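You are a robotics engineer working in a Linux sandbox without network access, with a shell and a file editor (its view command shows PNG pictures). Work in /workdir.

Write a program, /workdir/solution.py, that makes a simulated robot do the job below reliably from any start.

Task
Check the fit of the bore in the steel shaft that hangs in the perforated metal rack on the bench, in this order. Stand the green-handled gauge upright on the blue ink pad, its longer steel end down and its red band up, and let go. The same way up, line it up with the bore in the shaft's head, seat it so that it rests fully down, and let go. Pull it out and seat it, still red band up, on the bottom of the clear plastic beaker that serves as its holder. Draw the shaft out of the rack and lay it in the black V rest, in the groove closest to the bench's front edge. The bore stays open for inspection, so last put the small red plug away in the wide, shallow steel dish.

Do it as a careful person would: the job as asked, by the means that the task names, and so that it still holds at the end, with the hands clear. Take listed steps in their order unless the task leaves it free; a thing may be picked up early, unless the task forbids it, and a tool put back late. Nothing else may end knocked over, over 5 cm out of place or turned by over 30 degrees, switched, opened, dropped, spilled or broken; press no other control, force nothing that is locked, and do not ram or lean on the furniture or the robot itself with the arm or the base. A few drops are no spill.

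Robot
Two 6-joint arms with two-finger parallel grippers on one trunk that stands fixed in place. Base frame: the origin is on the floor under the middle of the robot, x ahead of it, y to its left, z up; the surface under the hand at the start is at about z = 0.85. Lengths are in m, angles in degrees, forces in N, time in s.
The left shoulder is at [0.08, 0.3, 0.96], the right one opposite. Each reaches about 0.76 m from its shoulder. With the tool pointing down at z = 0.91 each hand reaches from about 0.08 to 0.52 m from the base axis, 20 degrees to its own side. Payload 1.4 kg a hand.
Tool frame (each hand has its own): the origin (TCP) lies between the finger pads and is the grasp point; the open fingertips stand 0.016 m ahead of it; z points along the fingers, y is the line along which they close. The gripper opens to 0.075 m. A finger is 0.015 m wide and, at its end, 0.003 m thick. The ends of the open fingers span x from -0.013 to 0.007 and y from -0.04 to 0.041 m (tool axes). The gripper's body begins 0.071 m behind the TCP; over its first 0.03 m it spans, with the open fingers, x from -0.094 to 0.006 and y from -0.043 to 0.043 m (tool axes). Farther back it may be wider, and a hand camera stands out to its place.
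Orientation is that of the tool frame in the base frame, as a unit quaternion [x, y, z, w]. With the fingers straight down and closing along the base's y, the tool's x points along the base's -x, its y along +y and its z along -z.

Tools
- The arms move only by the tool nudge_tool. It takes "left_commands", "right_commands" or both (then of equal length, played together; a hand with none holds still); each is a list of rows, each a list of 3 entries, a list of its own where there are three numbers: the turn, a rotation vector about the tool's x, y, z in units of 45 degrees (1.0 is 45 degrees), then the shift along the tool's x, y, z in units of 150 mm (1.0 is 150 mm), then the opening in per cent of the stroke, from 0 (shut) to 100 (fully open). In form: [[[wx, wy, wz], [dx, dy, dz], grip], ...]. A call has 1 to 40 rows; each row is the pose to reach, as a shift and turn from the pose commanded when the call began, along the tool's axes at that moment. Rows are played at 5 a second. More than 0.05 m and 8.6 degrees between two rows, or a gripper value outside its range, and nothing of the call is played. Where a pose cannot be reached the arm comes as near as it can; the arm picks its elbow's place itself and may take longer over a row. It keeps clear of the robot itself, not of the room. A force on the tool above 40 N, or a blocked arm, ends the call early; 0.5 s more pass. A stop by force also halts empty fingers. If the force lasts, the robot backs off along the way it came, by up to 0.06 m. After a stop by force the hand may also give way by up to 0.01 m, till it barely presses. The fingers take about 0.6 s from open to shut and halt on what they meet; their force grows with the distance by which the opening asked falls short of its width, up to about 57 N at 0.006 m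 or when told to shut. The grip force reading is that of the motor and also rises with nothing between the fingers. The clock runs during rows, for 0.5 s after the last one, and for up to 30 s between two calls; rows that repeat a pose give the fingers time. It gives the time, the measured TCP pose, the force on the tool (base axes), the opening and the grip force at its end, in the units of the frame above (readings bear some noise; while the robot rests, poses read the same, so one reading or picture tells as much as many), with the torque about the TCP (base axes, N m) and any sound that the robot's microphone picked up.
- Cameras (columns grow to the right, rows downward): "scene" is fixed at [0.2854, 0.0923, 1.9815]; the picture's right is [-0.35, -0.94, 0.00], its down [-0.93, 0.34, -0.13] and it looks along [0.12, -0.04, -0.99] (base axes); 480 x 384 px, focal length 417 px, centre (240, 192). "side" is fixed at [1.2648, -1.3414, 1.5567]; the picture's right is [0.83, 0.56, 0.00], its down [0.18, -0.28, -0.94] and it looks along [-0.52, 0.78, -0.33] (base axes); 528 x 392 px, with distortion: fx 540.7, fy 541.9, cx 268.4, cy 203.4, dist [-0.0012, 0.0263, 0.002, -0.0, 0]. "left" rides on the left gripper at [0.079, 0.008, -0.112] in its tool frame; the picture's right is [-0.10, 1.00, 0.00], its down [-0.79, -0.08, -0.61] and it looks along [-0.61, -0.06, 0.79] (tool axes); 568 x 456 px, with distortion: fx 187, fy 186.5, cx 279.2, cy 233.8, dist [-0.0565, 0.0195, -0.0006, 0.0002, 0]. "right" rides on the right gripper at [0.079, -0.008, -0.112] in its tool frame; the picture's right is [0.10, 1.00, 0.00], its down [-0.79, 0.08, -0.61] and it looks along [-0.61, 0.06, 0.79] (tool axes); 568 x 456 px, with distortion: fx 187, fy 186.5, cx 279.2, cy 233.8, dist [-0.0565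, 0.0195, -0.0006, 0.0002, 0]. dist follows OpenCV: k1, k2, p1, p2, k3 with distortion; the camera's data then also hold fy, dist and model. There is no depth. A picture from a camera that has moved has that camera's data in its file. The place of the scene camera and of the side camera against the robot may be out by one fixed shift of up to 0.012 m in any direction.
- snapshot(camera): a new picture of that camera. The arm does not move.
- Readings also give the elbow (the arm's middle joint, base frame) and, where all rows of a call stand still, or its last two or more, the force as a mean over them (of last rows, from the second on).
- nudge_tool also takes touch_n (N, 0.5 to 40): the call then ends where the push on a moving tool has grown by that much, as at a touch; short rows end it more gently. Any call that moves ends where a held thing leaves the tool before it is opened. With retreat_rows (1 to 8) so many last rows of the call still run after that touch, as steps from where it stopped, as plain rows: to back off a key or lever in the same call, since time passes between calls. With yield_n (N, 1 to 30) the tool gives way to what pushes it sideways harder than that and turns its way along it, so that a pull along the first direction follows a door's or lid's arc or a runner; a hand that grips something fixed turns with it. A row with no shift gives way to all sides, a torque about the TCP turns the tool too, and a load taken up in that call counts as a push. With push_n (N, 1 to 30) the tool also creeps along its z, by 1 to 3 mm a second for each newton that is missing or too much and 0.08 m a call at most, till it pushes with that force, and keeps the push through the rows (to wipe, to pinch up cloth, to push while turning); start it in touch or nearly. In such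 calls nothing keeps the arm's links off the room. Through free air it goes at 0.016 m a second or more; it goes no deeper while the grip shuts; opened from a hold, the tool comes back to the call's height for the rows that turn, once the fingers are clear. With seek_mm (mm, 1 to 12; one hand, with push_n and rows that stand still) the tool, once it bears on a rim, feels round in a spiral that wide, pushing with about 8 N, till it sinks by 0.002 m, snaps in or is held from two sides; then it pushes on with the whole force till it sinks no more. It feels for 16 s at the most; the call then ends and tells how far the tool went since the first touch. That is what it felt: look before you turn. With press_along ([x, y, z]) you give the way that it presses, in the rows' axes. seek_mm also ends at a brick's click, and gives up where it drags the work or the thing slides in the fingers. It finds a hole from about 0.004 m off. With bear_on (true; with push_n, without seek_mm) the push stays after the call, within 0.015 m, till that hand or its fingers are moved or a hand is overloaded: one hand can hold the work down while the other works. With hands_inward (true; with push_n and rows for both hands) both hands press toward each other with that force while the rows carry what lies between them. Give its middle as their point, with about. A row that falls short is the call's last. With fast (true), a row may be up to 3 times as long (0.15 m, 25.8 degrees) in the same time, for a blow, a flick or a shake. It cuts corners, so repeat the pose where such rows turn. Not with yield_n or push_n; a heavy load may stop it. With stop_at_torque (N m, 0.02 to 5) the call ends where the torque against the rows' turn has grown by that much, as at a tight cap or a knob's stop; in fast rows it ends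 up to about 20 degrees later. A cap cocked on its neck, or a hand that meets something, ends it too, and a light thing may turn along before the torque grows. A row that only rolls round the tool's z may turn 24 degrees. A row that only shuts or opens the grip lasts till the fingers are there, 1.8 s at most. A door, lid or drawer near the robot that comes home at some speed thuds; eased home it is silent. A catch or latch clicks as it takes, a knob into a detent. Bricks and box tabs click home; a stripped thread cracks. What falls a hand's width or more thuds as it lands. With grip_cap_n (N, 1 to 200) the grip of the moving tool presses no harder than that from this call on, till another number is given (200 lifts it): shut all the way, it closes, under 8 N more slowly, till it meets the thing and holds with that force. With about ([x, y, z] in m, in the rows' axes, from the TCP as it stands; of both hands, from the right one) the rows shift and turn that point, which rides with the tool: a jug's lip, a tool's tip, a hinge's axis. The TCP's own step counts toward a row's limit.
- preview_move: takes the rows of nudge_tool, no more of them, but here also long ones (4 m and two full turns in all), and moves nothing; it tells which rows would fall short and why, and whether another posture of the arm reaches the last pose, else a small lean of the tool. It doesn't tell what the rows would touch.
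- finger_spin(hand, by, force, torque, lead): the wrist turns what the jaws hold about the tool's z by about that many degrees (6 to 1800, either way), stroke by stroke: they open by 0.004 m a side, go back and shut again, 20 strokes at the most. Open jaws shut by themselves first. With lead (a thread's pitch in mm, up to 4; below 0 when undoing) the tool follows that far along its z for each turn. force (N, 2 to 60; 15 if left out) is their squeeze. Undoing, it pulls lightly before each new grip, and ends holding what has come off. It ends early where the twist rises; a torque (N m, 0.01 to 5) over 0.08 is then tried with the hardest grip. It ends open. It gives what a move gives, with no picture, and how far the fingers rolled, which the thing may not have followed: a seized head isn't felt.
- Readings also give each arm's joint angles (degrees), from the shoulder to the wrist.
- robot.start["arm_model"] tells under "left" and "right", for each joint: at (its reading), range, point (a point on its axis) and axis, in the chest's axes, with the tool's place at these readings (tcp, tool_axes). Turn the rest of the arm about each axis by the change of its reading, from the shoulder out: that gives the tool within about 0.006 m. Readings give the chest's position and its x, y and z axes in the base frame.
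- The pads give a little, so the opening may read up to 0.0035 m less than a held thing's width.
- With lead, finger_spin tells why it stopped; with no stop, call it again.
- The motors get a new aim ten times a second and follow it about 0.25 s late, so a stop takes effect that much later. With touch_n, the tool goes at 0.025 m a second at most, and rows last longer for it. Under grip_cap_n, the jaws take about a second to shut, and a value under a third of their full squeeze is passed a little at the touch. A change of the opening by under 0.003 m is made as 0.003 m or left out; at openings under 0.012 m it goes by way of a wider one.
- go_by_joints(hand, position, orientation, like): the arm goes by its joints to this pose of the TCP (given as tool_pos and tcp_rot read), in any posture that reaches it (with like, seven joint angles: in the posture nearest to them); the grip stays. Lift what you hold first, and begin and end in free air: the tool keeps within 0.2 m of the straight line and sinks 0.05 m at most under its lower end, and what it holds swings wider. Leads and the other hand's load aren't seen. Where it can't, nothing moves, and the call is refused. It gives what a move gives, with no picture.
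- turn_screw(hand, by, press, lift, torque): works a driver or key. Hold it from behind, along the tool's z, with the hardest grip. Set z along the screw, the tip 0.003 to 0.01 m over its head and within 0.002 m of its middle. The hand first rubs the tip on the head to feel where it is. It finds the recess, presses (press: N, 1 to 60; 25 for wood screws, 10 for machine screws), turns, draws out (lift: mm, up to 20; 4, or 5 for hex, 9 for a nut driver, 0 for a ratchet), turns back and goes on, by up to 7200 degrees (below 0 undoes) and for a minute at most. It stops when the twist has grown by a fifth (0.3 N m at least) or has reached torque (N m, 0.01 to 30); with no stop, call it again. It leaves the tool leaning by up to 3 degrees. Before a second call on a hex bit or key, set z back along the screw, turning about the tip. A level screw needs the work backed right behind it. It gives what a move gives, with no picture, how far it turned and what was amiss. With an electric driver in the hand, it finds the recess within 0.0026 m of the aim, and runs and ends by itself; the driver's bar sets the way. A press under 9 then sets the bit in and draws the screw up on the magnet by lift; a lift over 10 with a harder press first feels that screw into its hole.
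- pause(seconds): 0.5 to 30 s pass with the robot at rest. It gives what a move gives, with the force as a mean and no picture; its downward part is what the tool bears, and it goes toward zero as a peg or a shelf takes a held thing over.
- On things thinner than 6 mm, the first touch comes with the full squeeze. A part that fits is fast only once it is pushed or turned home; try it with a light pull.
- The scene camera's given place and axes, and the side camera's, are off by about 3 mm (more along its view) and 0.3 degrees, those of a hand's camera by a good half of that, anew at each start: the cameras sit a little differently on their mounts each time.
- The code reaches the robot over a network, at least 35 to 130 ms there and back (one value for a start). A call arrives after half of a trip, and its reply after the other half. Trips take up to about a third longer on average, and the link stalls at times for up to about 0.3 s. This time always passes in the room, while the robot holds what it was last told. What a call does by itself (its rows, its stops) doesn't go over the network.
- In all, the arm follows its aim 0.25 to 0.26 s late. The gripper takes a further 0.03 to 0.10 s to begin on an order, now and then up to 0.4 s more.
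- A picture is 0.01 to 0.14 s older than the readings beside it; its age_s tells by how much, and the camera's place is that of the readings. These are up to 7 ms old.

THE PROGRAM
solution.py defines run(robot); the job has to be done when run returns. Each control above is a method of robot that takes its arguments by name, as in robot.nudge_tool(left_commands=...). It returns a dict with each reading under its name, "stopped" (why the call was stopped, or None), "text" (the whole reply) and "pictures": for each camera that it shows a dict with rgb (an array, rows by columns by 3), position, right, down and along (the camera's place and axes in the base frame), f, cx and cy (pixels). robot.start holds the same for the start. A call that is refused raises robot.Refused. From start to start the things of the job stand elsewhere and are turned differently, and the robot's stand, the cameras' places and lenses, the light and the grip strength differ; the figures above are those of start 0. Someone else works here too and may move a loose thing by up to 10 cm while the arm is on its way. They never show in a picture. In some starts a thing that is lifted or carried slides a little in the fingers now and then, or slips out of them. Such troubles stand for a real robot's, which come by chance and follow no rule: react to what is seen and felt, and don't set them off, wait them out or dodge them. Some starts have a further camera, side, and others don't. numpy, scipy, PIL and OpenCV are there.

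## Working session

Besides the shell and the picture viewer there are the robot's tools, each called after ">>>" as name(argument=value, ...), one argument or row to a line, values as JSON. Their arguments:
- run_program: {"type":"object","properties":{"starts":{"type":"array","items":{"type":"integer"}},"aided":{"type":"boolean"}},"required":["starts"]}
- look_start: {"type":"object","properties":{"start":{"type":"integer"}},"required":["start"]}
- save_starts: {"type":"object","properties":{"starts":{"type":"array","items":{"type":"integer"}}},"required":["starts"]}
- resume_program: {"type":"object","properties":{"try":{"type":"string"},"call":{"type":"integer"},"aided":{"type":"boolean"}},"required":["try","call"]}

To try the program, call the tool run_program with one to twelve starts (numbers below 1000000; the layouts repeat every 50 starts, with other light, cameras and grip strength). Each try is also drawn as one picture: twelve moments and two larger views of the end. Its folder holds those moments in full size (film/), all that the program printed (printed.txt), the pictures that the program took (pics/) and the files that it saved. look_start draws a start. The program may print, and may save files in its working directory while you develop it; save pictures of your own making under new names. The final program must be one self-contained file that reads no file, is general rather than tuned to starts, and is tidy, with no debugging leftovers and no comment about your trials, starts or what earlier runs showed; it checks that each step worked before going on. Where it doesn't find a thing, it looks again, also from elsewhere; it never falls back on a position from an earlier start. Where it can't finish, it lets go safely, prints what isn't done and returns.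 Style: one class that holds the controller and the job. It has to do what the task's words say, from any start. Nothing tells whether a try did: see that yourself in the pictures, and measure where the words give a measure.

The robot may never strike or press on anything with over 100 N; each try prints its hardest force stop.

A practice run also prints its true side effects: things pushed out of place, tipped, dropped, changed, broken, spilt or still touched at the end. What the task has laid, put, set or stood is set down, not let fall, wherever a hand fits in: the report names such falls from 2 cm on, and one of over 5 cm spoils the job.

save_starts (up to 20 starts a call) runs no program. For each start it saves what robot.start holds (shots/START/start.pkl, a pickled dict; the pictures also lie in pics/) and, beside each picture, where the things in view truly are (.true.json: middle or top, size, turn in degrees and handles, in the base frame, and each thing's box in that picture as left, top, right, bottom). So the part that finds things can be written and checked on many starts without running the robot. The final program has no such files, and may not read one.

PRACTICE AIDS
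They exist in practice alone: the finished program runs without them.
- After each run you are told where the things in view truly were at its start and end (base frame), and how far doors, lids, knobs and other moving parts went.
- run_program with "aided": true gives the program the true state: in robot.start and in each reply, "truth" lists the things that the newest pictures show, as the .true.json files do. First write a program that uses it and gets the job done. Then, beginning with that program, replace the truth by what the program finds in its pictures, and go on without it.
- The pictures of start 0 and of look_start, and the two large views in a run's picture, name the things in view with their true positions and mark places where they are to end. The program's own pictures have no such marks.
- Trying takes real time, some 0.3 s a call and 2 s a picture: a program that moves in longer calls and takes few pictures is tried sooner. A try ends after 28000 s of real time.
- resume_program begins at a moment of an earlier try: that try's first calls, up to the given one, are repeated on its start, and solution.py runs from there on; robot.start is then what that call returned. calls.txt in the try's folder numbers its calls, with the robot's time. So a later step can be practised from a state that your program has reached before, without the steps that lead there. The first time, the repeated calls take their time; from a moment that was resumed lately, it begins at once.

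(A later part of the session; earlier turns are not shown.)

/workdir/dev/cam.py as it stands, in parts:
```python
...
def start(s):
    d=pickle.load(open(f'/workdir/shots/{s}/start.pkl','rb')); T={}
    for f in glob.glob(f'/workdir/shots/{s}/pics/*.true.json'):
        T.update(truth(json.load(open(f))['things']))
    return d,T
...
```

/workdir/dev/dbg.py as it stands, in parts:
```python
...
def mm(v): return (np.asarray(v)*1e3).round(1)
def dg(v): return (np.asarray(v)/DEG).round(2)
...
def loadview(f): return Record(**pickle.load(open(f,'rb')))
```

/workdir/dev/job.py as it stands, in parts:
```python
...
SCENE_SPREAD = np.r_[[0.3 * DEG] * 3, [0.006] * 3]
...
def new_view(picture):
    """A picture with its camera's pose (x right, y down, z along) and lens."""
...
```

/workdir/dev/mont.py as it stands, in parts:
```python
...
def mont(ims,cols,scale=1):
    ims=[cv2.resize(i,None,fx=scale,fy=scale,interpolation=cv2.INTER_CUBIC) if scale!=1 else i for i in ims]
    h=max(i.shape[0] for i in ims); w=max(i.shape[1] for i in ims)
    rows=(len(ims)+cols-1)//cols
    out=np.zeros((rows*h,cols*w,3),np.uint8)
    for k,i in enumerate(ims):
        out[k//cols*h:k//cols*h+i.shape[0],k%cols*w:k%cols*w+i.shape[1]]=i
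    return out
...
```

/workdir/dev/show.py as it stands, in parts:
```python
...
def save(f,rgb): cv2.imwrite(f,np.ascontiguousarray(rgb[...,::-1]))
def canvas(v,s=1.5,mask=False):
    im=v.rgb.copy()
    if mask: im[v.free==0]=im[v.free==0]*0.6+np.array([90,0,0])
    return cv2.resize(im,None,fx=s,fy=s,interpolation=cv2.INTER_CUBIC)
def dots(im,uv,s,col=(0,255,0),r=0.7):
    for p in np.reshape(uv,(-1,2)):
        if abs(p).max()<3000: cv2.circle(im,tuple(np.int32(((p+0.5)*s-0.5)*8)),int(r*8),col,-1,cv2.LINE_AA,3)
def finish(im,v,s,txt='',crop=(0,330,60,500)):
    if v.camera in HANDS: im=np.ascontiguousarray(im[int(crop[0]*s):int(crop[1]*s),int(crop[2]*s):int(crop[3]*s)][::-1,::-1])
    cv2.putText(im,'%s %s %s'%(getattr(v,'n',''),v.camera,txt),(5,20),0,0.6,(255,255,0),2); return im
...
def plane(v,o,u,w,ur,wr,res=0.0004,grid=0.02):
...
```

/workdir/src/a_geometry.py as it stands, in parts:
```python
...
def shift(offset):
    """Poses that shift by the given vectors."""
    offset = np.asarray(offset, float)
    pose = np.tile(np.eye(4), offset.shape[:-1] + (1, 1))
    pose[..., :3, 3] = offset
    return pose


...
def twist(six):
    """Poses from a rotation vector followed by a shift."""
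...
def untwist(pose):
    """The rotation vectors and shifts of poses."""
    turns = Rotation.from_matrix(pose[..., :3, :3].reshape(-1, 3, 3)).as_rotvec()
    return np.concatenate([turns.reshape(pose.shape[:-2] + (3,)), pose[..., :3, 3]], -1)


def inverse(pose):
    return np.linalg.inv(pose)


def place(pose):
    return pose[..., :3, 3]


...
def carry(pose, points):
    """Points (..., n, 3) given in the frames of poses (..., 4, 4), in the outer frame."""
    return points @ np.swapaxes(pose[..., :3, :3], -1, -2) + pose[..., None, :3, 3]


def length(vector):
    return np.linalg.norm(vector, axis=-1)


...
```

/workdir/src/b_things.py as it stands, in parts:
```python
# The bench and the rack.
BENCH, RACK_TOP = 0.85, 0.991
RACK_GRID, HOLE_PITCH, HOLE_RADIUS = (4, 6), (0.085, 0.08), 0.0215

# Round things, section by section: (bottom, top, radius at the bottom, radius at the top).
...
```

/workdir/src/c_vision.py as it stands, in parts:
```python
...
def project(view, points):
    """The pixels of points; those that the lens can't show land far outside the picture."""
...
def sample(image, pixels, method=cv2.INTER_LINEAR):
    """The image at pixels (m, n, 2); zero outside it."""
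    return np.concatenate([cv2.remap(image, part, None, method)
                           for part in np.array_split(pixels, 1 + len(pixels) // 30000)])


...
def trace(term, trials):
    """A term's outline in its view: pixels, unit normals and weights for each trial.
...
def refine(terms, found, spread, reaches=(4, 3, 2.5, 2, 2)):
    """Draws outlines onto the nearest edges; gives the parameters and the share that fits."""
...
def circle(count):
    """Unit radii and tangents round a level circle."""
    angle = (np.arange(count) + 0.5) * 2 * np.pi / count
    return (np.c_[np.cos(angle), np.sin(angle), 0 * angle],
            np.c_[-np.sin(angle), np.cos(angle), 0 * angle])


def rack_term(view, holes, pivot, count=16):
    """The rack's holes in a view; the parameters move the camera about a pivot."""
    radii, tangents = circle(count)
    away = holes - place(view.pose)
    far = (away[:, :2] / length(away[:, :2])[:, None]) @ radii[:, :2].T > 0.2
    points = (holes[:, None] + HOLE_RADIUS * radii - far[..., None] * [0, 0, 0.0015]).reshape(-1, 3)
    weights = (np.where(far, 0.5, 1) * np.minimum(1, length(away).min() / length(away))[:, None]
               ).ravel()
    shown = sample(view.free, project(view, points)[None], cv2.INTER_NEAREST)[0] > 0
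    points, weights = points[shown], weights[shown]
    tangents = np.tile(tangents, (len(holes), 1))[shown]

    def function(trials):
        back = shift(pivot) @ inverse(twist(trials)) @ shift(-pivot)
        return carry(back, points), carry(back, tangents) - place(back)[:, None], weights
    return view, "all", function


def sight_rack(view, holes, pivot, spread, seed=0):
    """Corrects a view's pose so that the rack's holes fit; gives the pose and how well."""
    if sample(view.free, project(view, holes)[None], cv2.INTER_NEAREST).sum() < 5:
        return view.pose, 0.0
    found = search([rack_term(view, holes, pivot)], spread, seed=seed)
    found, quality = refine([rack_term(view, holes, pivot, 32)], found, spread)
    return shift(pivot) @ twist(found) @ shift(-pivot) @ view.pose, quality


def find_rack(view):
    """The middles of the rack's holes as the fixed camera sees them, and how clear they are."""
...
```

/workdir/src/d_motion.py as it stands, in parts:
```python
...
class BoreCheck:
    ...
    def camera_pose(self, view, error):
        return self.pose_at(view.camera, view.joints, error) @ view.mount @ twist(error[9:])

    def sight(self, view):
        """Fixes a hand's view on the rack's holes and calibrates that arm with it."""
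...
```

```bash
cd /workdir; cat dev/dbg.py dev/show.py dev/cam.py dev/build.py dev/mont.py; cat solution.py; ls -t dev | head -20
```

```text
import sys,time,pickle
sys.path.insert(0,'/workdir/dev')
import job
from job import *
from cam import truth
np.set_printoptions(precision=4,suppress=True,linewidth=200)
def mm(v): return (np.asarray(v)*1e3).round(1)
def dg(v): return (np.asarray(v)/DEG).round(2)
class Dbg(BoreCheck):
    def __init__(s,robot,log=True):
        if log: sys.stdout=open('log.txt','w',buffering=1)
        s.n=0; s.T={}; s.t0=time.time(); s.ncall=0; s.verbose=True
        if 'truth' in robot.start: s.T.update(truth(robot.start['truth']))
        super().__init__(robot)
    def call(s,control,**k):
        t=time.time(); o=super().call(control,**k); s.ncall+=1
        if o.get('truth'): s.T.update(truth(o['truth']))
        if control!='snapshot' and s.verbose:
            for h in HANDS:
                if h+'_commands' in k or k.get('hand')==h:
                    a=s.arms[h]; q=s.read_joints(h)
                    print('   #%d t%.1f %s n%d'%(s.ncall,o['time'],h[0],len(k.get(h+'_commands',[]))),'at',mm(place(s.tool(h))),'miss',mm(place(links(q)[-1])-place(links(a.aim)[-1])),'dq',dg(q-a.aim),'F',o[h+'_ft_force'],'gap %.1f'%(1e3*s.gap(h)),o['stopped'] or '',[v for kk,v in o.items() if 'reach' in kk] or '','%.1fs'%(time.time()-t))
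        return o
    def look(s,camera):
        v=super().look(camera); s.keep(v); return v
    def keep(s,v):
        v.n=s.n; d=dict(vars(v)); d['fields']={}; d['T']=dict(s.T); d['holes']=s.holes; d['things']=pickle.loads(pickle.dumps(s.things)); d['read']={k:x for k,x in s.readings.items() if k not in('pictures','truth','text')}
        d['tools']={h:s.tool(h) for h in HANDS}; d['loads']={h:s.arms[h].load for h in HANDS}
        pickle.dump(d,open('v%03d_%s.pkl'%(s.n,v.camera),'wb')); print('   #%d look'%s.ncall,s.n,v.camera); s.n+=1
    def sight(s,v):
        p0=v.pose; ok=super().sight(v); e=s.arms[v.camera].error
        d=untwist(inverse(p0)@v.pose); r=untwist(inverse(s.camera_pose(v,e))@v.pose)
        print('   sight',ok,'change',dg(d[:3]),mm(d[3:]),'resid',dg(r[:3]),mm(r[3:]),'err',dg(e[:6]),mm(e[6:9]),dg(e[9:12]),mm(e[12:]))
        if ok:
            f='v%03d_%s.pkl'%(v.n,v.camera); x=pickle.load(open(f,'rb')); x['pose0']=x['pose']; x['pose']=v.pose; pickle.dump(x,open(f,'wb'))
        return ok
def loadview(f): return Record(**pickle.load(open(f,'rb')))
import sys; sys.path.insert(0,'/workdir/dev')
from dbg import *
from mont import mont
def save(f,rgb): cv2.imwrite(f,np.ascontiguousarray(rgb[...,::-1]))
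def canvas(v,s=1.5,mask=False):
    im=v.rgb.copy()
    if mask: im[v.free==0]=im[v.free==0]*0.6+np.array([90,0,0])
    return cv2.resize(im,None,fx=s,fy=s,interpolation=cv2.INTER_CUBIC)
def dots(im,uv,s,col=(0,255,0),r=0.7):
    for p in np.reshape(uv,(-1,2)):
        if abs(p).max()<3000: cv2.circle(im,tuple(np.int32(((p+0.5)*s-0.5)*8)),int(r*8),col,-1,cv2.LINE_AA,3)
def finish(im,v,s,txt='',crop=(0,330,60,500)):
    if v.camera in HANDS: im=np.ascontiguousarray(im[int(crop[0]*s):int(crop[1]*s),int(crop[2]*s):int(crop[3]*s)][::-1,::-1])
    cv2.putText(im,'%s %s %s'%(getattr(v,'n',''),v.camera,txt),(5,20),0,0.6,(255,255,0),2); return im
if __name__=='__main__':
    run,cols,s=sys.argv[1],int(sys.argv[2]),float(sys.argv[3]); import glob; ims=[]
    for n in sys.argv[4:]:
        v=loadview(glob.glob('/workdir/runs/%s*/v%03d_*.pkl'%(run,int(n)))[0]); ims.append(finish(canvas(v,s),v,s))
    save('/workdir/v/a.png',mont(ims,cols))
def plane(v,o,u,w,ur,wr,res=0.0004,grid=0.02):
    U,V=np.meshgrid(np.arange(ur[0],ur[1],res),np.arange(wr[1],wr[0],-res))
    uv=project(v,np.array(o)+U[...,None]*np.array(u)+V[...,None]*np.array(w)); im=cv2.remap(v.rgb,uv,None,cv2.INTER_CUBIC)
    for g in np.arange(np.ceil(ur[0]/grid)*grid,ur[1],grid):
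        x=int(round((g-ur[0])/res)); im[::6,min(x,im.shape[1]-1)]=(255,255,0); cv2.putText(im,'%d'%round(g*1e3),(x+2,12),0,0.4,(255,0,255),1)
    for g in np.arange(np.ceil(wr[0]/grid)*grid,wr[1],grid):
        y=int(round((wr[1]-g)/res)); im[min(y,im.shape[0]-1),::6]=(255,255,0); cv2.putText(im,'%d'%round(g*1e3),(2,y-2),0,0.4,(255,0,255),1)
    return im
import numpy as np, cv2, pickle, json, glob
from lib import *
class Cam:
    def __init__(s,pic):
        s.rgb=np.asarray(pic['rgb']); s.p=np.array(pic['position'],float)
        s.R=Rot.from_matrix(np.array([pic['right'],pic['down'],pic['along']]).T).as_matrix()
        s.fx=pic['f']; s.fy=pic.get('fy',pic['f']); s.cx=pic['cx']; s.cy=pic['cy']; s.dist=np.array(pic.get('dist',np.zeros(5)),float)
        s.K=np.array([[s.fx,0,s.cx],[0,s.fy,s.cy],[0,0,1.]])
    def proj(s,P,off=-0.5):
        c=(np.asarray(P,float)-s.p)@s.R
        z=np.maximum(c[...,2],1e-6); x=c[...,0]/z; y=c[...,1]/z; r2=x*x+y*y
        k1,k2,p1,p2,k3=s.dist; f=1+r2*(k1+r2*(k2+r2*k3))
        xd=x*f+2*p1*x*y+p2*(r2+2*x*x); yd=y*f+p1*(r2+2*y*y)+2*p2*x*y
        return np.stack([s.fx*xd+s.cx+off,s.fy*yd+s.cy+off],-1)
    def ray(s,uv,off=-0.5):
        uv=np.asarray(uv,float)-off; n=cv2.undistortPointsIter(uv.reshape(-1,1,2),s.K,s.dist,None,None,(3,30,1e-9)).reshape(-1,2)
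        d=np.c_[n,np.ones(len(n))]@s.R.T; d/=np.linalg.norm(d,axis=1)[:,None]
        return d.reshape(uv.shape[:-1]+(3,))
    def on(s,uv,z):
        d=s.ray(uv); return s.p+d*((z-s.p[2])/d[...,2])[...,None]
    def ortho(s,z,x0,x1,y0,y1,res):
        # rows: x falling, cols: y falling
        X,Y=np.meshgrid(np.arange(x1,x0,-res),np.arange(y1,y0,-res),indexing='ij')
        uv=s.proj(np.stack([X,Y,np.full_like(X,z)],-1)).astype(np.float32)
        return cv2.remap(s.rgb,uv[...,0],uv[...,1],cv2.INTER_CUBIC)
def start(s):
    d=pickle.load(open(f'/workdir/shots/{s}/start.pkl','rb')); T={}
    for f in glob.glob(f'/workdir/shots/{s}/pics/*.true.json'):
        T.update(truth(json.load(open(f))['things']))
    return d,T
def truth(things):
    T={}
    for t in things:
        n=t['name']+('_top' if 'top' in t else '')
        if n.startswith('shaft bore'): n='bore'
        t=dict(t); t['c']=np.array(t.get('centre',t.get('top'))); T[n]=t
    return T
def save(f,rgb): cv2.imwrite(f,np.ascontiguousarray(rgb[...,::-1]))
import glob
def build():
    s=''.join(open(f).read() for f in sorted(glob.glob('/workdir/src/[a-z]_*.py')))
    open('/workdir/dev/job.py','w').write(s); return s
if __name__=='__main__': build()
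import cv2,numpy as np,sys
def mont(ims,cols,scale=1):
    ims=[cv2.resize(i,None,fx=scale,fy=scale,interpolation=cv2.INTER_CUBIC) if scale!=1 else i for i in ims]
    h=max(i.shape[0] for i in ims); w=max(i.shape[1] for i in ims)
    rows=(len(ims)+cols-1)//cols
    out=np.zeros((rows*h,cols*w,3),np.uint8)
    for k,i in enumerate(ims):
        out[k//cols*h:k//cols*h+i.shape[0],k%cols*w:k%cols*w+i.shape[1]]=i
    return out
if __name__=='__main__':
    out,cols,scale=sys.argv[1],int(sys.argv[2]),float(sys.argv[3])
    cv2.imwrite(out,mont([cv2.imread(f) for f in sys.argv[4:]],cols,scale))
import sys; sys.path.insert(0,'/workdir/dev')
from dbg import *
def run(robot):
    J=Dbg(robot); J.wake()
__pycache__
job.py
show.py
dbg.py
build.py
meas.py
rackfit.py
fit.py
lib.py
cam.py
sheet.py
kin.py
mont.py
table.py
```

```bash
cd /workdir; ls runs/011_start12 runs/011_start12/*/ | head -60; cat runs/011_start12/log.txt | head -60; python - <<'E'
import sys; sys.path.insert(0,'dev')
from show import *
v=loadview('runs/011_start12/v000_scene.pkl')
for k,t in v.T.items(): print(k,{a:b for a,b in t.items() if a not in('c','name','box')})
E
```

```text
runs/011_start12:
calls.txt
film
film.png
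log.txt
pics
printed.txt
solution.py
v000_scene.pkl
v001_left.pkl
v002_left.pkl
v003_left.pkl
v004_left.pkl
v005_right.pkl
v006_right.pkl
v007_right.pkl
v008_right.pkl

runs/011_start12/film/:
00_0s.png
01_8s.png
02_9s.png
03_15s.png
04_20s.png
05_29s.png
06_36s.png
07_41s.png
08_51s.png
09_57s.png
10_63s.png
11_63s.png

runs/011_start12/pics/:
000_left.json
000_left.png
000_right.json
000_right.png
000_scene.json
000_scene.png
000_side.json
000_side.png
007_scene.json
007_scene.png
011_left.json
011_left.png
015_left.json
015_left.png
018_left.json
018_left.png
022_left.json
022_left.png
027_right.json
027_right.png
031_right.json
031_right.png
035_right.json
035_right.png
039_right.json
039_right.png
   #1 t2.0 l n7 at [390.2 298.7 963.2] miss [-0.2 -0.5 -1.9] dq [-0.03  0.4  -0.07  0.12  0.12 -0.03] F [0.1, 0.1, -1.4] gap 75.0   1.6s
   #1 t2.0 r n7 at [ 392.2 -299.9  963.7] miss [ 0.7 -0.4 -0.3] dq [-0.06  0.28 -0.31  0.15 -0.   -0.06] F [-0.4, -0.1, -2.3] gap 75.0   1.6s
   #2 t4.8 l n11 at [ 359.8  300.2 1100.6] miss [-0.2  0.2  0.6] dq [ 0.2  -0.03 -0.12  0.11  0.22 -0.27] F [1.3, 0.0, 1.9] gap 75.0   1.7s
   #2 t4.8 r n11 at [ 359.1 -299.8 1101. ] miss [-0.9  0.2  1. ] dq [-0.01 -0.04 -0.27  0.39 -0.02  0.25] F [1.9, 1.4, 3.3] gap 75.0   1.7s
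   #3 t7.7 l n12 at [ 281.1  559.8 1147.8] miss [ 1.1 -0.2 -2.2] dq [-0.24  0.3   0.04  0.11 -0.23 -0.25] F [1.8, -1.2, 1.0] gap 75.0   1.7s
   #3 t7.7 r n12 at [ 281.7 -559.1 1147.5] miss [ 1.7  0.9 -2.5] dq [ 0.3   0.07  0.42 -0.2   0.05  0.28] F [-1.4, 3.7, -5.1] gap 75.0   1.7s
   #4 t8.5 l n0 at [ 280.8  560.1 1147.8] miss [ 0.8  0.1 -2.2] dq [-0.19  0.42 -0.14  0.29 -0.27 -0.29] F [0.7, 0.3, -0.7] gap 75.0   0.8s
   #5 t9.2 r n0 at [ 281.7 -559.2 1147.6] miss [ 1.7  0.8 -2.4] dq [ 0.29  0.1   0.37 -0.18  0.04  0.27] F [-0.3, 2.1, -4.2] gap 75.0   0.5s
   #6 look 0 scene
   #7 t14.7 l n18 at [ 573.6  219.1 1141.7] miss [0.  0.5 1.7] dq [ 0.01 -0.2   0.   -0.18 -0.13  0.31] F [-8.9, -1.1, -6.2] gap 75.0   2.9s
   #8 t15.4 l n1 at [ 573.6  219.1 1141.8] miss [0.  0.5 1.8] dq [ 0.01 -0.18 -0.05 -0.14 -0.13  0.31] F [-6.1, -0.6, -3.4] gap 75.0   0.8s
   #9 look 1 left
   sight True change [-1.92 -2.96  4.54] [9.2 3.3 0.8] resid [-0.01 -0.    0.02] [-0.  0. -0.] err [ 0.04  0.28 -0.2  -0.14 -1.09  4.08] [-2.9  1.5  0.8] [-0.   -0.    0.01] [-0.1  0.1 -0.1]
   #10 t19.1 l n12 at [ 602.5   92.4 1117.1] miss [ 1.   0.3 -2.8] dq [ 0.14  0.27  0.07 -0.1   0.25  0.02] F [2.1, 1.1, -0.1] gap 75.0   2.2s
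   #11 t19.9 l n1 at [ 602.5   92.4 1117.1] miss [ 1.   0.3 -2.8] dq [ 0.14  0.27  0.07 -0.1   0.25  0.02] F [3.7, -1.2, 1.6] gap 75.0   0.4s
   #12 look 2 left
   sight True change [ 0.46 -0.62  0.75] [-1.8  0.5 -0.9] resid [ 0.03 -0.2   0.27] [-0.5  0.2 -0.3] err [ 0.2   0.53 -0.02 -0.06 -0.98  4.76] [-4.5 -1.4  2.5] [-0.07 -0.03 -0.  ] [-0.6  1.4  0.2]
   #13 t24.0 l n13 at [ 452.5   43.3 1131.3] miss [-1.7 -0.7  1.3] dq [-0.19 -0.29  0.14 -0.02  0.02 -0.2 ] F [5.8, -6.4, 6.5] gap 75.0   2.3s
   #14 t24.8 l n1 at [ 452.6   43.4 1131.1] miss [-1.6 -0.6  1.1] dq [-0.15 -0.18 -0.03  0.15  0.09 -0.11] F [3.4, -2.0, 3.5] gap 75.0   0.5s
   #15 look 3 left
   sight True change [0.24 0.05 0.6 ] [ 2.4  3.2 -0.6] resid [0.1  0.08 0.29] [ 0.5  0.7 -0.1] err [ 0.02  0.72 -0.04 -0.17 -1.33  4.91] [-4.6 -2.   4.7] [-0.07 -0.03 -0.03] [ 0.6  1.4 -0.9]
   #16 t28.8 l n13 at [ 379.8  293.9 1079.5] miss [-0.2 -0.5 -0.5] dq [-0.19 -0.08  0.16 -0.15 -0.24 -0.21] F [-0.5, -1.4, -0.8] gap 75.0   2.3s
   #17 t29.5 l n1 at [ 379.7  294.  1079.5] miss [-0.3 -0.4 -0.5] dq [-0.16 -0.1   0.17 -0.13 -0.23 -0.19] F [2.7, -1.2, 0.7] gap 75.0   0.6s
   #18 look 4 left
   sight False change [ 0.  0. -0.] [0. 0. 0.] resid [ 0.  0. -0.] [0. 0. 0.] err [ 0.02  0.72 -0.04 -0.17 -1.33  4.91] [-4.6 -2.   4.7] [-0.07 -0.03 -0.03] [ 0.6  1.4 -0.9]
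   #19 t35.7 l n20 at [ 278.5  558.4 1149.9] miss [-1.5 -1.6 -0.1] dq [ 0.04 -0.43  0.36  0.1   0.09  0.14] F [1.0, 0.5, -0.5] gap 75.0   3.3s
   #20 t39.9 r n18 at [ 569.3 -192.3 1139. ] miss [ 0.8 -1.  -1. ] dq [ 0.   -0.28  0.62 -0.5   0.5   0.01] F [-10.1, -0.3, -6.2] gap 75.0   3.0s
   #21 t40.7 r n1 at [ 569.2 -192.1 1138.9] miss [ 0.7 -0.8 -1.1] dq [-0.01 -0.14  0.41 -0.33  0.3  -0.08] F [-6.9, -0.4, -3.5] gap 75.0   0.4s
   #22 look 5 right
   sight True change [0.77 0.77 0.94] [-1.3 14.3 -2.4] resid [ 0.02  0.   -0.01] [0.1 0.2 0. ] err [-0.06  0.14 -0.32  2.44 -1.43  0.09] [  6.3 -10.8   3.6] [ 0.01  0.   -0.  ] [0.2 0.5 0. ]
   #23 t44.4 r n12 at [ 588.6  -63.7 1117.9] miss [-1.  -0.1 -2.2] dq [-0.05 -0.02  0.11  0.39 -0.2   0.3 ] F [2.9, 0.1, 1.0] gap 75.0   2.2s
   #24 t45.1 r n1 at [ 588.8  -63.8 1118. ] miss [-0.8 -0.2 -2.1] dq [-0.09  0.02  0.01  0.45 -0.3   0.19] F [4.3, 1.9, 2.3] gap 75.0   0.5s
   #25 look 6 right
   sight False change [-0. -0. -0.] [-0. -0.  0.] resid [-0. -0. -0.] [-0. -0.  0.] err [-0.06  0.14 -0.32  2.44 -1.43  0.09] [  6.3 -10.8   3.6] [ 0.01  0.   -0.  ] [0.2 0.5 0. ]
   #26 t51.0 r n13 at [ 441.3  -22.4 1124.9] miss [ 1.3  0.9 -5.1] dq [-0.11  0.23  0.69 -0.55 -0.21  0.01] F [-3.2, -5.2, -5.3] gap 75.0   3.0s
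   #27 t51.8 r n1 at [ 441.3  -22.4 1125. ] miss [ 1.3  0.9 -5. ] dq [-0.11  0.24  0.65 -0.52 -0.21  0.01] F [-1.6, -2.1, -3.1] gap 75.0   0.7s
   #28 look 7 right
   sight True change [ 0.23  1.2  -0.18] [-2.5  1.2  8.2] resid [-0.18  0.06 -0.16] [-0.  -0.2  1.1] err [-1.15  0.41 -0.26  2.8  -2.6  -1.05] [ 6.2 -1.4  5. ] [-0.08 -0.06 -0.07] [0.5 1.2 0.3]
   #29 t55.9 r n13 at [ 377.9 -277.2 1079.8] miss [-1.3  0.1 -0.2] dq [ 0.18 -0.25  0.2   0.04  0.38  0.16] F [1.9, -0.5, 1.8] gap 75.0   2.5s
   #30 t56.6 r n1 at [ 377.8 -277.2 1079.8] miss [-1.4  0.1 -0.2] dq [ 0.17 -0.27  0.22  0.05  0.38  0.16] F [2.1, 0.1, 1.7] gap 75.0   0.4s
   #31 look 8 right
   sight False change [ 0. -0.  0.] [-0.  0. -0.] resid [ 0. -0.  0.] [-0.  0. -0.] err [-1.15  0.41 -0.26  2.8  -2.6  -1.05] [ 6.2 -1.4  5. ] [-0.08 -0.06 -0.07] [0.5 1.2 0.3]
   #32 t63.0 r n21 at [ 280.7 -558.7 1149.9] miss [ 0.7  1.3 -0.1] dq [ 0.27  0.01 -0.07  0.2   0.06 -0.03] F [0.3, 0.4, -2.5] gap 75.0   4.9s
green plug gauge {'centre': [0.497, -0.07, 0.863], 'size': [0.028, 0.027, 0.137], 'yaw': -90.0, 'tilt': 90, 'foot_top_z': [0.85, 0.877]}
ink pad_top {'top': [0.568, -0.358, 0.864], 'size': [0.096, 0.058], 'yaw': 132.0}
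bore {'top': [0.7, -0.018, 0.999], 'size': [0.028, 0.028], 'yaw': -90.0}
beaker_top {'top': [0.572, -0.168, 0.854], 'size': [0.041, 0.041], 'yaw': -77.0}
steel shaft {'centre': [0.7, -0.018, 0.948], 'size': [0.047, 0.047, 0.18], 'yaw': -16.0, 'tilt': 0, 'foot_top_z': [0.858, 1.038]}
black V rest front groove_top {'top': [0.66, -0.35, 0.868], 'size': [0.19, 0.05], 'yaw': -90.0}
red bore plug {'centre': [0.516, -0.013, 0.867], 'size': [0.034, 0.034, 0.034], 'yaw': 128.0, 'tilt': 0, 'foot_top_z': [0.85, 0.884]}
steel parts dish {'centre': [0.521, 0.257, 0.871], 'size': [0.15, 0.146, 0.042], 'yaw': 0.0, 'tilt': 0, 'foot_top_z': [0.85, 0.892]}
ink pad {'centre': [0.541, -0.382, 0.858], 'size': [0.11, 0.144, 0.016], 'yaw': 132.0, 'tilt': 0, 'foot_top_z': [0.85, 0.866]}
plastic beaker {'centre': [0.572, -0.168, 0.893], 'size': [0.068, 0.066, 0.085], 'yaw': -77.0, 'tilt': 0, 'foot_top_z': [0.85, 0.935]}
left bench drawer {'centre': [0.533, 0.42, 0.74], 'handles': [[0.354, 0.42, 0.75]], 'moves': 'slides', 'axis': [-1.0, 0.0, 0.0], 'now': 0.0, 'shut_open': [0.0, 0.34]}
right bench drawer {'centre': [0.533, -0.479, 0.74], 'handles': [[0.354, -0.48, 0.75]], 'moves': 'slides', 'axis': [-1.0, 0.0, 0.0], 'now': 0.0, 'shut_open': [0.0, 0.34]}
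leak tester start button {'centre': [0.66, 0.478, 0.886], 'handles': [[0.656, 0.478, 0.886]], 'moves': 'slides', 'axis': [1.0, 0.0, 0.0], 'now': -0.0, 'shut_open': [0.0, 0.004]}
leak tester power switch {'centre': [0.657, 0.527, 0.879], 'handles': [[0.652, 0.527, 0.879]], 'moves': 'turns', 'axis': [1.0, 0.0, 0.0], 'pivot': [0.669, 0.527, 0.879], 'now': 0.0, 'shut_open': [0.0, 90.0]}
```

View /workdir/start0/pics/000_side.png

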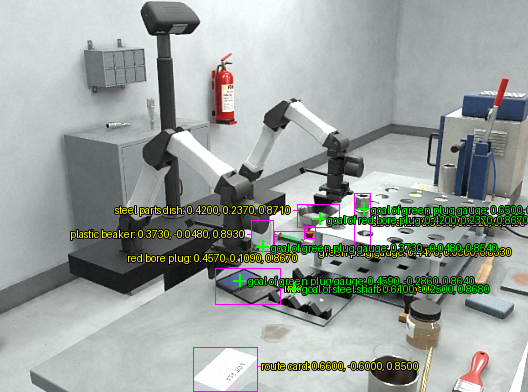

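```bash
cd /workdir; python dev/show.py 011_start12 3 1.2 0 1 2 3 4 5 6 7 8
```

```text
(no output)
```

View /workdir/v/a.png

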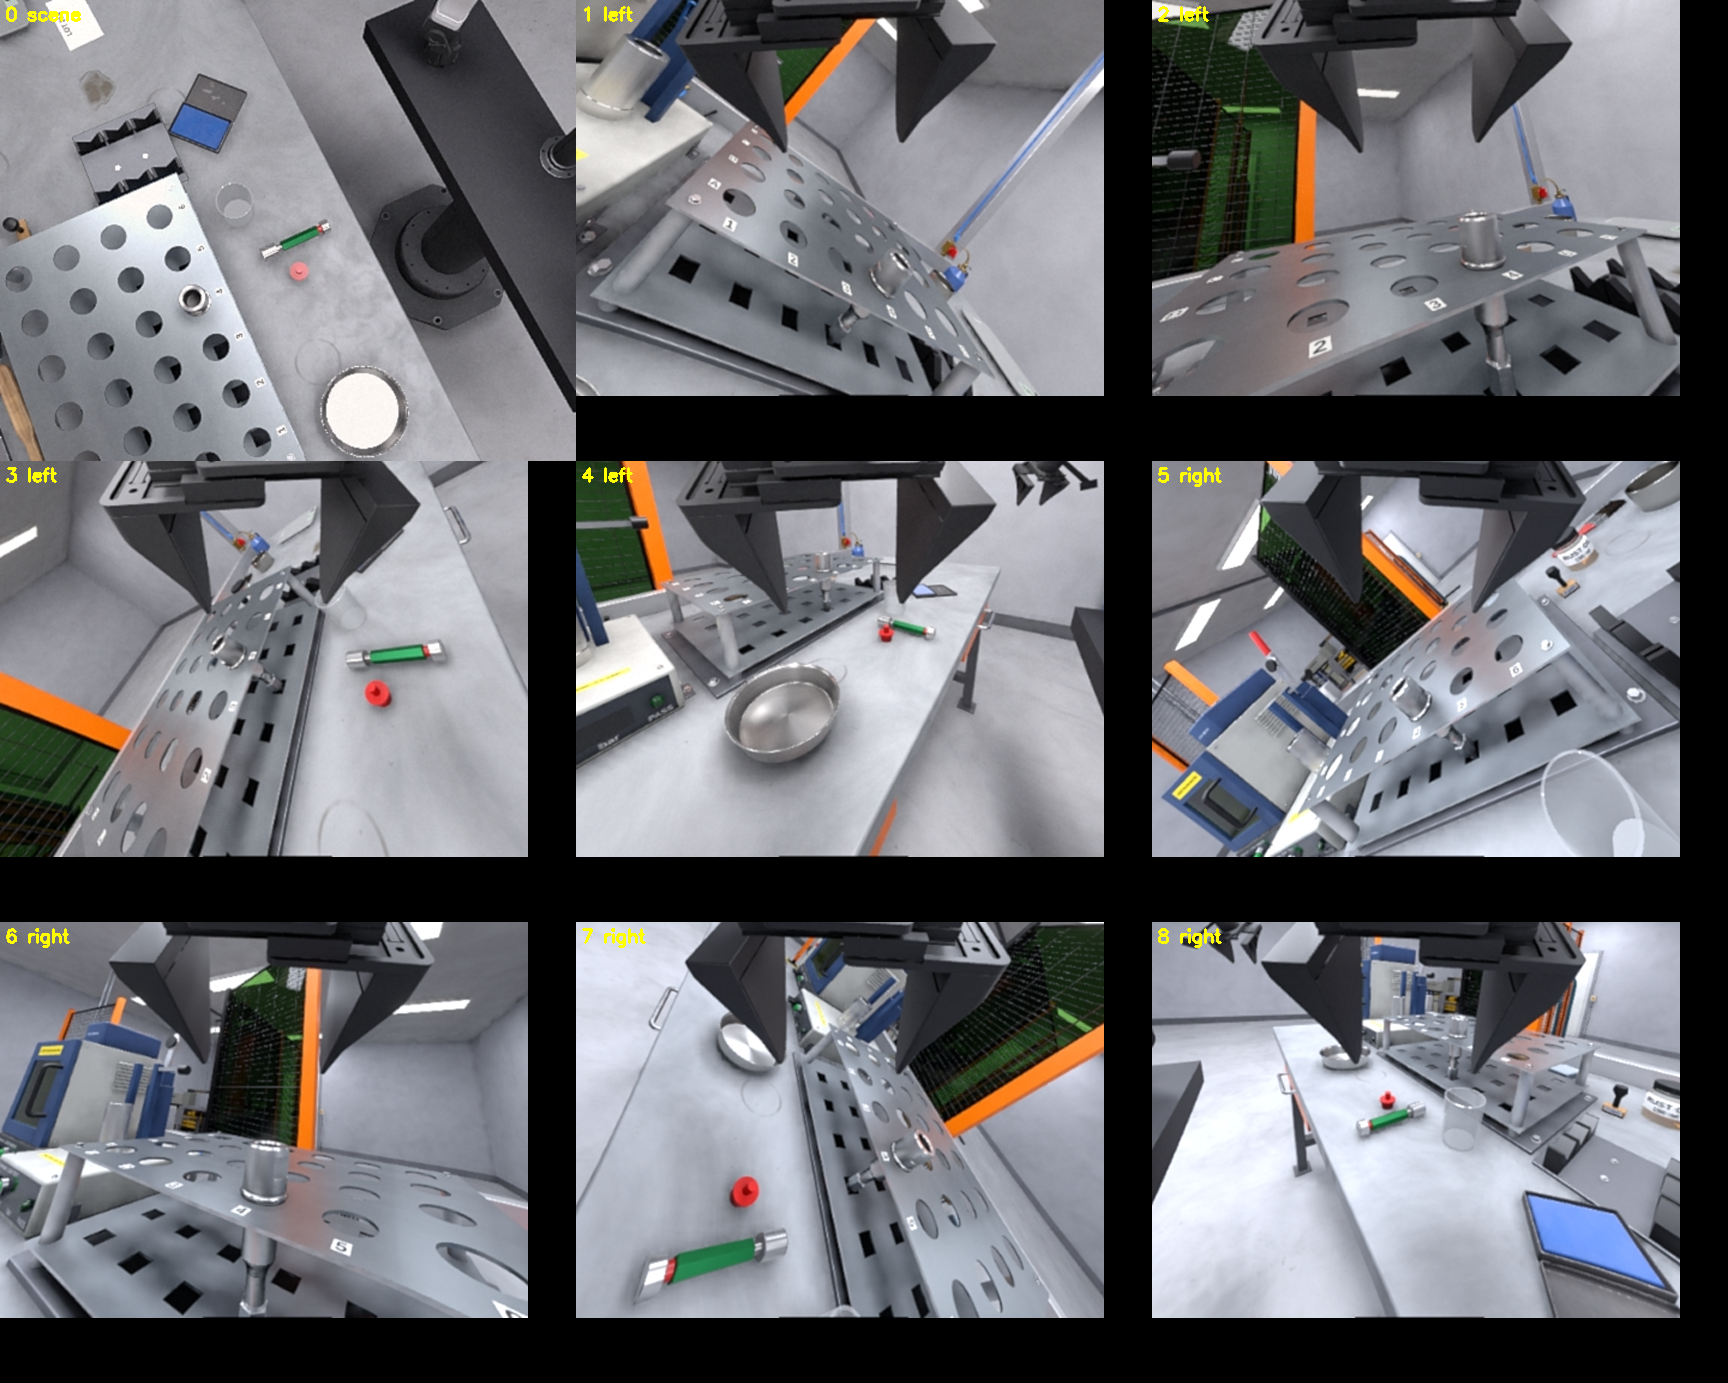

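```bash
cd /workdir; python - <<'E'
import re
s=open('src/c_vision.py').read()
a=s.index('def rack_term'); b=s.index('def sight_rack')
s=s[:a]+'''def strokes(corners, step):
    """Points and directions along straight lines, given as pairs of ends."""
    points, directions = [], []
    for first, last in np.asarray(corners, float):
        count = max(1, int(round(length(last - first) / step)))
        points.append(first + np.outer((np.arange(count) + 0.5) / count, last - first))
        directions.append(np.tile((last - first) / length(last - first), (count, 1)))
    return np.vstack(points), np.vstack(directions)


def frame(half_x, half_y, height=0.0):
    """The four sides of a level rectangle."""
    corners = np.array([(1, 1, 1), (-1, 1, 1), (-1, -1, 1), (1, -1, 1)]) * [half_x, half_y, height]
    return np.stack([corners, np.roll(corners, -1, 0)], 1)


def rack_term(view, holes, pivot, count=16):
    """The rack's holes and edges in a view; the parameters move the camera about a pivot."""
    eye = place(view.pose)
    low, high = holes.min(0) - RACK_MARGIN, holes.max(0) + RACK_MARGIN
    radii, tangents = circle(count)
    rims = (holes[:, None] + HOLE_RADIUS * radii).reshape(-1, 3), np.tile(tangents, (len(holes), 1))
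    square, sides = strokes(frame(SLOT_HALF, SLOT_HALF, RACK_SHELF - RACK_TOP), 0.11 / count)
    slots = (holes[:, None] + square).reshape(-1, 3), np.tile(sides, (len(holes), 1))
    fronts = strokes([[(low[0], y, z - 0.003) for y in (low[1], high[1])]
                      for z in (RACK_TOP, RACK_SHELF)], 0.25 / count)
    points, directions = map(np.vstack, zip(rims, slots, fronts))
    share = (RACK_TOP - points[:, 2:]) / np.maximum(eye[2] - points[:, 2:], 1e-3)
    crossing = points + share * (eye - points)
    covered = ((crossing > low - 0.003) & (crossing < high + 0.003))[:, :2].all(1)
    shown = np.where(points[:, 2] < RACK_TOP - 0.01, ~covered, eye[2] > RACK_TOP + 0.015)
    shown &= sample(view.free, project(view, points)[None], cv2.INTER_NEAREST)[0] > 0
    points, directions = points[shown], directions[shown]
    distance = length(points - eye)
    weights = distance.min(initial=9) / distance * np.minimum(1, 4 * np.abs(eye[2] - points[:, 2])
                                                              / distance)

    def function(trials):
        back = shift(pivot) @ inverse(twist(trials)) @ shift(-pivot)
        return carry(back, points), carry(back, directions) - place(back)[:, None], weights
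    return view, "all", function


'''+s[b:]
open('src/c_vision.py','w').write(s)
s=open('src/b_things.py').read()
s=s.replace('''BENCH, RACK_TOP = 0.85, 0.991
RACK_GRID, HOLE_PITCH, HOLE_RADIUS = (4, 6), (0.085, 0.08), 0.0215
''','''BENCH, RACK_SHELF, RACK_TOP = 0.85, 0.8805, 0.991
RACK_GRID, HOLE_PITCH, RACK_MARGIN = (4, 6), (0.0846, 0.08), np.array([0.0561, 0.06, 0.0])
HOLE_RADIUS, SLOT_HALF = 0.0219, 0.0137
''')
open('src/b_things.py','w').write(s)
E
python dev/build.py
cat > dev/t_rack.py <<'E'
from show import *
import glob
class Fake(BoreCheck):
    def __init__(s,v):
        class R: start=v.read
        super().__init__(R)
for run in sys.argv[1:]:
    fs=sorted(glob.glob('/workdir/runs/%s/v0*.pkl'%run))[:9]; v=loadview(fs[0]); J=Fake(v)
    J.holes,_=find_rack(v); p0=v.pose; pose,q=sight_rack(v,J.holes,place(v.pose),SCENE_SPREAD)
    print(run,'scene q %.2f'%q,mm(place(pose)-place(p0)),'bore',mm(J.holes[2]-v.T['bore']['c']))
    ims=[]
    for f in fs[1:]:
        v=loadview(f); h=v.camera; v.pose=J.camera_pose(v,J.arms[h].error); p0=v.pose; t=time.time(); ok=J.sight(v); e=J.arms[h].error
        r=untwist(inverse(J.camera_pose(v,e))@v.pose); T=rack_term(v,J.holes,place(v.pose),32); _,q=refine([T],np.zeros(6),np.ones(6)*1e-6,(2,))
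        print('  ',v.n,ok,'q %.2f'%q,'resid',dg(r[:3]),mm(r[3:]),'err',dg(e[:6]),mm(e[6:9]),dg(e[9:12]),mm(e[12:]),'%.1fs'%(time.time()-t))
        im=canvas(v,1.5); dots(im,trace(T,np.zeros((1,6)))[0],1.5,r=0.5); ims.append(finish(im,v,1.5))
    save('/workdir/v/a.png',mont(ims,3))
E
cd dev; python t_rack.py 011_start3 011_start21 011_start38 011_start12
```

```text
011_start3 scene q 0.94 [-5.6  1.8 10.6] bore [ 2.5  3.  -8. ]
   1 True q 0.79 resid [-0.    0.01  0.03] [-0.1  0.1 -0. ] err [ 0.02  0.14 -0.3   0.93 -2.35  0.92] [-0.2 -2.6  2.3] [-0.    0.    0.01] [-0.2  0.2 -0. ] 0.9s
   2 True q 0.74 resid [-0.03 -0.22  0.07] [-0.4 -0.8 -0.3] err [ 0.12  0.31 -0.02  0.78 -2.07  1.2 ] [-0.2 -2.6  2.2] [-0.08 -0.02  0.04] [-2.3  0.3 -0.6] 0.7s
   3 True q 0.75 resid [-0.03  0.09  0.45] [-0.6  0.5 -0.3] err [-0.24  0.49 -0.21  0.7  -2.48  1.12] [-1.3 -0.2  2.4] [-0.07 -0.01  0.05] [-2.4  0.5 -0.3] 0.9s
   4 True q 0.70 resid [-0.09  0.06 -0.06] [1.  0.1 1.1] err [-0.41  0.52 -0.28  0.72 -2.51  1.02] [-0.2  0.4  1.9] [-0.07  0.02  0.06] [-1.8  0.9 -0.8] 1.1s
   5 True q 0.83 resid [-0.01 -0.01 -0.03] [0.1 0.1 0. ] err [ 0.07  0.08 -0.37 -0.19  2.04 -1.76] [-0.9  6.9  2.3] [-0.   -0.   -0.01] [0.3 0.2 0. ] 1.0s
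   6 True q 0.79 resid [0.06 0.21 0.02] [ 0.5 -0.2  0.1] err [ 0.02  0.36 -0.3  -0.29  1.8  -2.  ] [-2.2  8.   3.3] [-0.05  0.02 -0.02] [1.  0.9 0.1] 0.7s
   7 True q 0.79 resid [-0.06 -0.   -0.27] [0.7 0.5 0.1] err [ 0.08  0.57 -0.34 -0.47  1.86 -2.05] [-3.8  7.7  3.6] [-0.06 -0.   -0.04] [1.2 1.7 0.6] 0.8s
   8 True q 0.68 resid [-0.01 -0.   -0.02] [-0.3  0.2  0.5] err [ 0.16  0.53 -0.38 -0.41  1.89 -2.03] [-3.1  7.6  3. ] [-0.06 -0.01 -0.04] [0.9 2.  0.4] 1.0s
011_start21 scene q 0.89 [-10.2  -4.3   1.4] bore [ 0. -7. -8.]
   1 True q 0.78 resid [-0.03 -0.02  0.01] [-0.1  0.1 -0.1] err [ 0.   -0.21 -0.57 -2.81  0.65 -0.73] [-10.6  -2.6   2.4] [-0.01 -0.01  0.  ] [-0.3  0.2 -0.1] 0.6s
   2 True q 0.72 resid [ 0.09 -0.23 -0.04] [-0.4 -0.9  0.1] err [ 0.41  0.04 -0.45 -2.54  1.28 -0.16] [-9.7 -5.2  2.6] [-0.08 -0.04  0.02] [-2.3  0.1 -0.5] 0.5s
   3 True q 0.74 resid [-0.03  0.02  0.18] [-1.9  0.1  0.6] err [ 0.72  0.33 -0.39 -2.98  1.56 -0.04] [-13.4  -6.2   2. ] [-0.05 -0.02  0.06] [-4.3  1.6  1.5] 0.7s
   4 True q 0.66 resid [-0.16  0.08 -0.  ] [ 0.4 -0.4  0.3] err [ 0.73  0.29 -0.29 -3.07  1.65 -0.05] [-13.3  -6.3   1.9] [-0.05  0.02  0.08] [-3.9  1.5  1.5] 1.0s
   5 True q 0.86 resid [-0.01 -0.02 -0.01] [ 0.1  0.1 -0. ] err [-0.19  0.21 -0.25  1.42  1.83  2.19] [ 2.  -5.2  2.2] [-0.   -0.01 -0.01] [ 0.2  0.3 -0. ] 0.7s
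   6 True q 0.75 resid [0.1  0.14 0.14] [ 0.3 -0.  -0. ] err [-0.07  0.38 -0.18  1.3   1.74  2.22] [ 1.2 -5.8  2.7] [-0.03  0.02  0.  ] [0.5 0.8 0. ] 0.6s
   7 True q 0.82 resid [-0.16 -0.01 -0.11] [0.5 0.3 0. ] err [ 0.04  0.49 -0.23  1.17  1.77  2.26] [ 0.3 -6.8  2.7] [-0.05 -0.01 -0.02] [0.7 1.1 0.4] 0.7s
   8 True q 0.67 resid [-0.24  0.01 -0.17] [-0.2 -1.5 -0.3] err [-0.    0.4   0.03  0.86  1.66  2.21] [-0.2 -7.1  3.2] [-0.04 -0.05 -0.05] [0.8 0.6 0.6] 0.9s
011_start38 scene q 0.93 [-4.7 -2.1  5.6] bore [ 0. -7. -8.]
   1 True q 0.77 resid [-0.    0.02  0.02] [-0.1 -0.   0. ] err [-0.09  0.42 -0.05  2.32 -2.76 -2.05] [  2.3 -11.5   0.8] [-0.    0.01  0.01] [-0.2 -0.   0. ] 1.0s
   2 True q 0.79 resid [-0.02 -0.17 -0.08] [ 0.3 -0.5 -0.3] err [ 0.04  0.21  0.1   2.68 -2.45 -1.81] [  5.  -10.8  -0.1] [-0.07 -0.02  0.  ] [-0.8 -1.1 -0.6] 1.0s
   3 True q 0.80 resid [-0.11  0.04  0.21] [-0.1  0.1 -0.1] err [-0.18  0.24  0.03  2.65 -2.63 -1.86] [ 5.  -9.4 -0.1] [-0.09  0.01  0.02] [-0.7 -1.2 -0.7] 1.1s
   4 True q 0.64 resid [0.06 0.07 0.09] [0.2 2.5 0.6] err [-0.27  0.33 -0.26  2.85 -2.71 -1.88] [ 5.8 -9.4 -0.8] [-0.08  0.02  0.02] [-0.6 -0.6 -1.3] 0.9s
   5 True q 0.76 resid [-0.05  0.01 -0.  ] [ 0.1  0.1 -0.1] err [-0.23 -0.18 -0.51 -2.55  0.3  -0.5 ] [-21.3  -8.4   1.6] [-0.02  0.   -0.  ] [ 0.1  0.2 -0.3] 1.0s
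   6 True q 0.80 resid [ 0.    0.09 -0.13] [ 0.5 -0.6 -0.1] err [-0.26  0.2  -0.3  -2.97  0.22 -0.65] [-23.3  -8.2   2.6] [-0.05  0.02 -0.03] [ 1.8  0.8 -0.5] 1.0s
   7 True q 0.80 resid [ 0.06 -0.19 -0.41] [0.1 0.5 0.1] err [-0.08  0.36 -0.34 -3.17  0.52 -0.65] [-24.2  -8.7   3.6] [-0.01  0.   -0.03] [ 1.2  1.1 -0.6] 1.0s
   8 True q 0.62 resid [-0.1  -0.22 -0.02] [-0.3  1.   0.1] err [-0.1   0.61 -0.68 -3.1   0.49 -0.61] [-24.2  -8.7   4. ] [-0.01 -0.03 -0.05] [ 1.3  1.2 -1.4] 0.8s
011_start12 scene q 0.93 [-9.2  0.   8.8] bore [ 2.5  0.5 -8. ]
   1 True q 0.67 resid [-0.01 -0.    0.02] [-0.   0.1 -0. ] err [ 0.03  0.25 -0.22  0.02 -1.07  4.26] [-3.   1.6  1. ] [-0.   -0.    0.01] [-0.1  0.1 -0.1] 0.7s
   2 True q 0.73 resid [ 0.09 -0.13  0.18] [-0.8 -0.1  0.2] err [ 0.42  0.63 -0.19  0.14 -0.74  4.93] [-4.3 -3.   2.6] [-0.04 -0.02  0.01] [-0.8  1.3  0.1] 0.7s
   3 True q 0.70 resid [0.17 0.14 0.49] [ 0.2  1.2 -0.3] err [ 0.14  0.93 -0.29 -0.05 -1.27  5.03] [-5.4 -3.1  5.1] [-0.02 -0.03 -0.03] [ 0.5  1.6 -0.8] 0.9s
   4 True q 0.63 resid [ 0.1  -0.01 -0.21] [0.3 1.4 0.7] err [ 0.02  1.07 -0.64  0.27 -1.35  4.93] [-4.3 -2.8  4.3] [-0.04 -0.05 -0.05] [ 0.8  2.3 -1.4] 0.9s
   5 True q 0.69 resid [ 0.02  0.01 -0.  ] [ 0.   0.1 -0. ] err [-0.07  0.28 -0.21  1.82 -1.57 -0.14] [  4.6 -10.5   2.2] [ 0.01  0.   -0.  ] [ 0.1  0.3 -0. ] 0.9s
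   6 True q 0.73 resid [-0.01  0.19 -0.05] [ 0.2 -0.9  0.4] err [-0.89  0.38 -0.27  2.52 -2.4  -1.09] [ 6.9 -4.6  1.9] [-0.06  0.01 -0.02] [ 1.3 -0.2 -0.5] 0.8s
   7 True q 0.73 resid [-0.04 -0.14 -0.25] [0.1 0.4 0.7] err [-1.08  0.59 -0.09  2.08 -2.55 -1.23] [ 5.  -2.1  3.4] [-0.04 -0.03 -0.05] [ 0.8  0.6 -0.4] 1.0s
   8 True q 0.60 resid [ 0.02 -0.19 -0.08] [-0.1  1.1  0.6] err [-1.1   0.63 -0.28  2.21 -2.55 -1.22] [ 5.4 -1.7  2.9] [-0.03 -0.06 -0.07] [ 0.7  1.  -0.8] 1.1s
```

```bash
cd /workdir/dev; cat > t_scene.py <<'E'
from show import *
from cam import start
R=[]
for s in range(50):
    d,T=start(s); v=new_view(d['pictures']['scene']); v.camera='scene'
    holes,_=find_rack(v); holes[:,:2]+=T['bore']['c'][:2]-holes[2,:2]
    p0=v.pose; pose,q=sight_rack(v,holes,place(v.pose),SCENE_SPREAD*np.r_[1,1,1,1.5,1.5,2])
    dd=untwist(inverse(p0)@pose); R.append(np.r_[q,place(pose)-place(p0),dd[:3]])
R=np.array(R); print('q',R[:,0].min(),R[:,0].mean()); print(mm(R[:,1:4].mean(0)),mm(R[:,1:4].std(0)),dg(R[:,4:].mean(0)),dg(R[:,4:].std(0)))
print(mm(R[:,3]))
E
python t_scene.py
```

```text
q 0.7940925040038002 0.9042722591944035
[-8.3  1.7  8.5] [6.2 3.9 4.3] [-0.1  -0.04 -0.02] [0.31 0.3  0.16]
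[ 5.   9.1  7.3 11.5 10.4 13.4  8.7  4.2 10.9  5.3  6.1  3.5  8.8  9.7 14.3  2.9  5.9  7.2 13.6  9.2 11.4  1.7  4.6  7.  -0.5  9.6  3.1 11.8 10.7  8.6 -1.6 15.1 13.8  0.1 10.5 12.5 13.6  8.2  6.3
 11.8 11.1  2.7 11.8 14.5 16.1  7.7  6.3 12.8  3.5 13.8]
```

```bash
cd /workdir/dev; cat > t_rest.py <<'E'
from show import *
import glob
ims=[]
for run,n in [('011_start12',0),('011_start3',0),('011_start21',0),('011_start38',0)]:
    v=loadview(glob.glob('/workdir/runs/%s/v%03d_*'%(run,n))[0]); holes,_=find_rack(v); v.pose,q=sight_rack(v,holes,place(v.pose),SCENE_SPREAD)
    o=holes[2]-v.T['bore']['c']; g=v.T['black V rest front groove_top']['c']+o; g[2]=0.88
    ims.append(plane(v,g,[0,-1,0],[1,0,0],(-0.12,0.12),(-0.07,0.19),0.0005))
for run,n in [('011_start12',5),('011_start3',5),('011_start21',8),('011_start38',8)]:
    v=loadview(glob.glob('/workdir/runs/%s/v%03d_*'%(run,n))[0]); ims.append(finish(canvas(v,1.1),v,1.1,crop=(0,456,0,430)))
save('/workdir/v/a.png',mont(ims,4))
E
python t_rest.py
```

```text
(no output)
```

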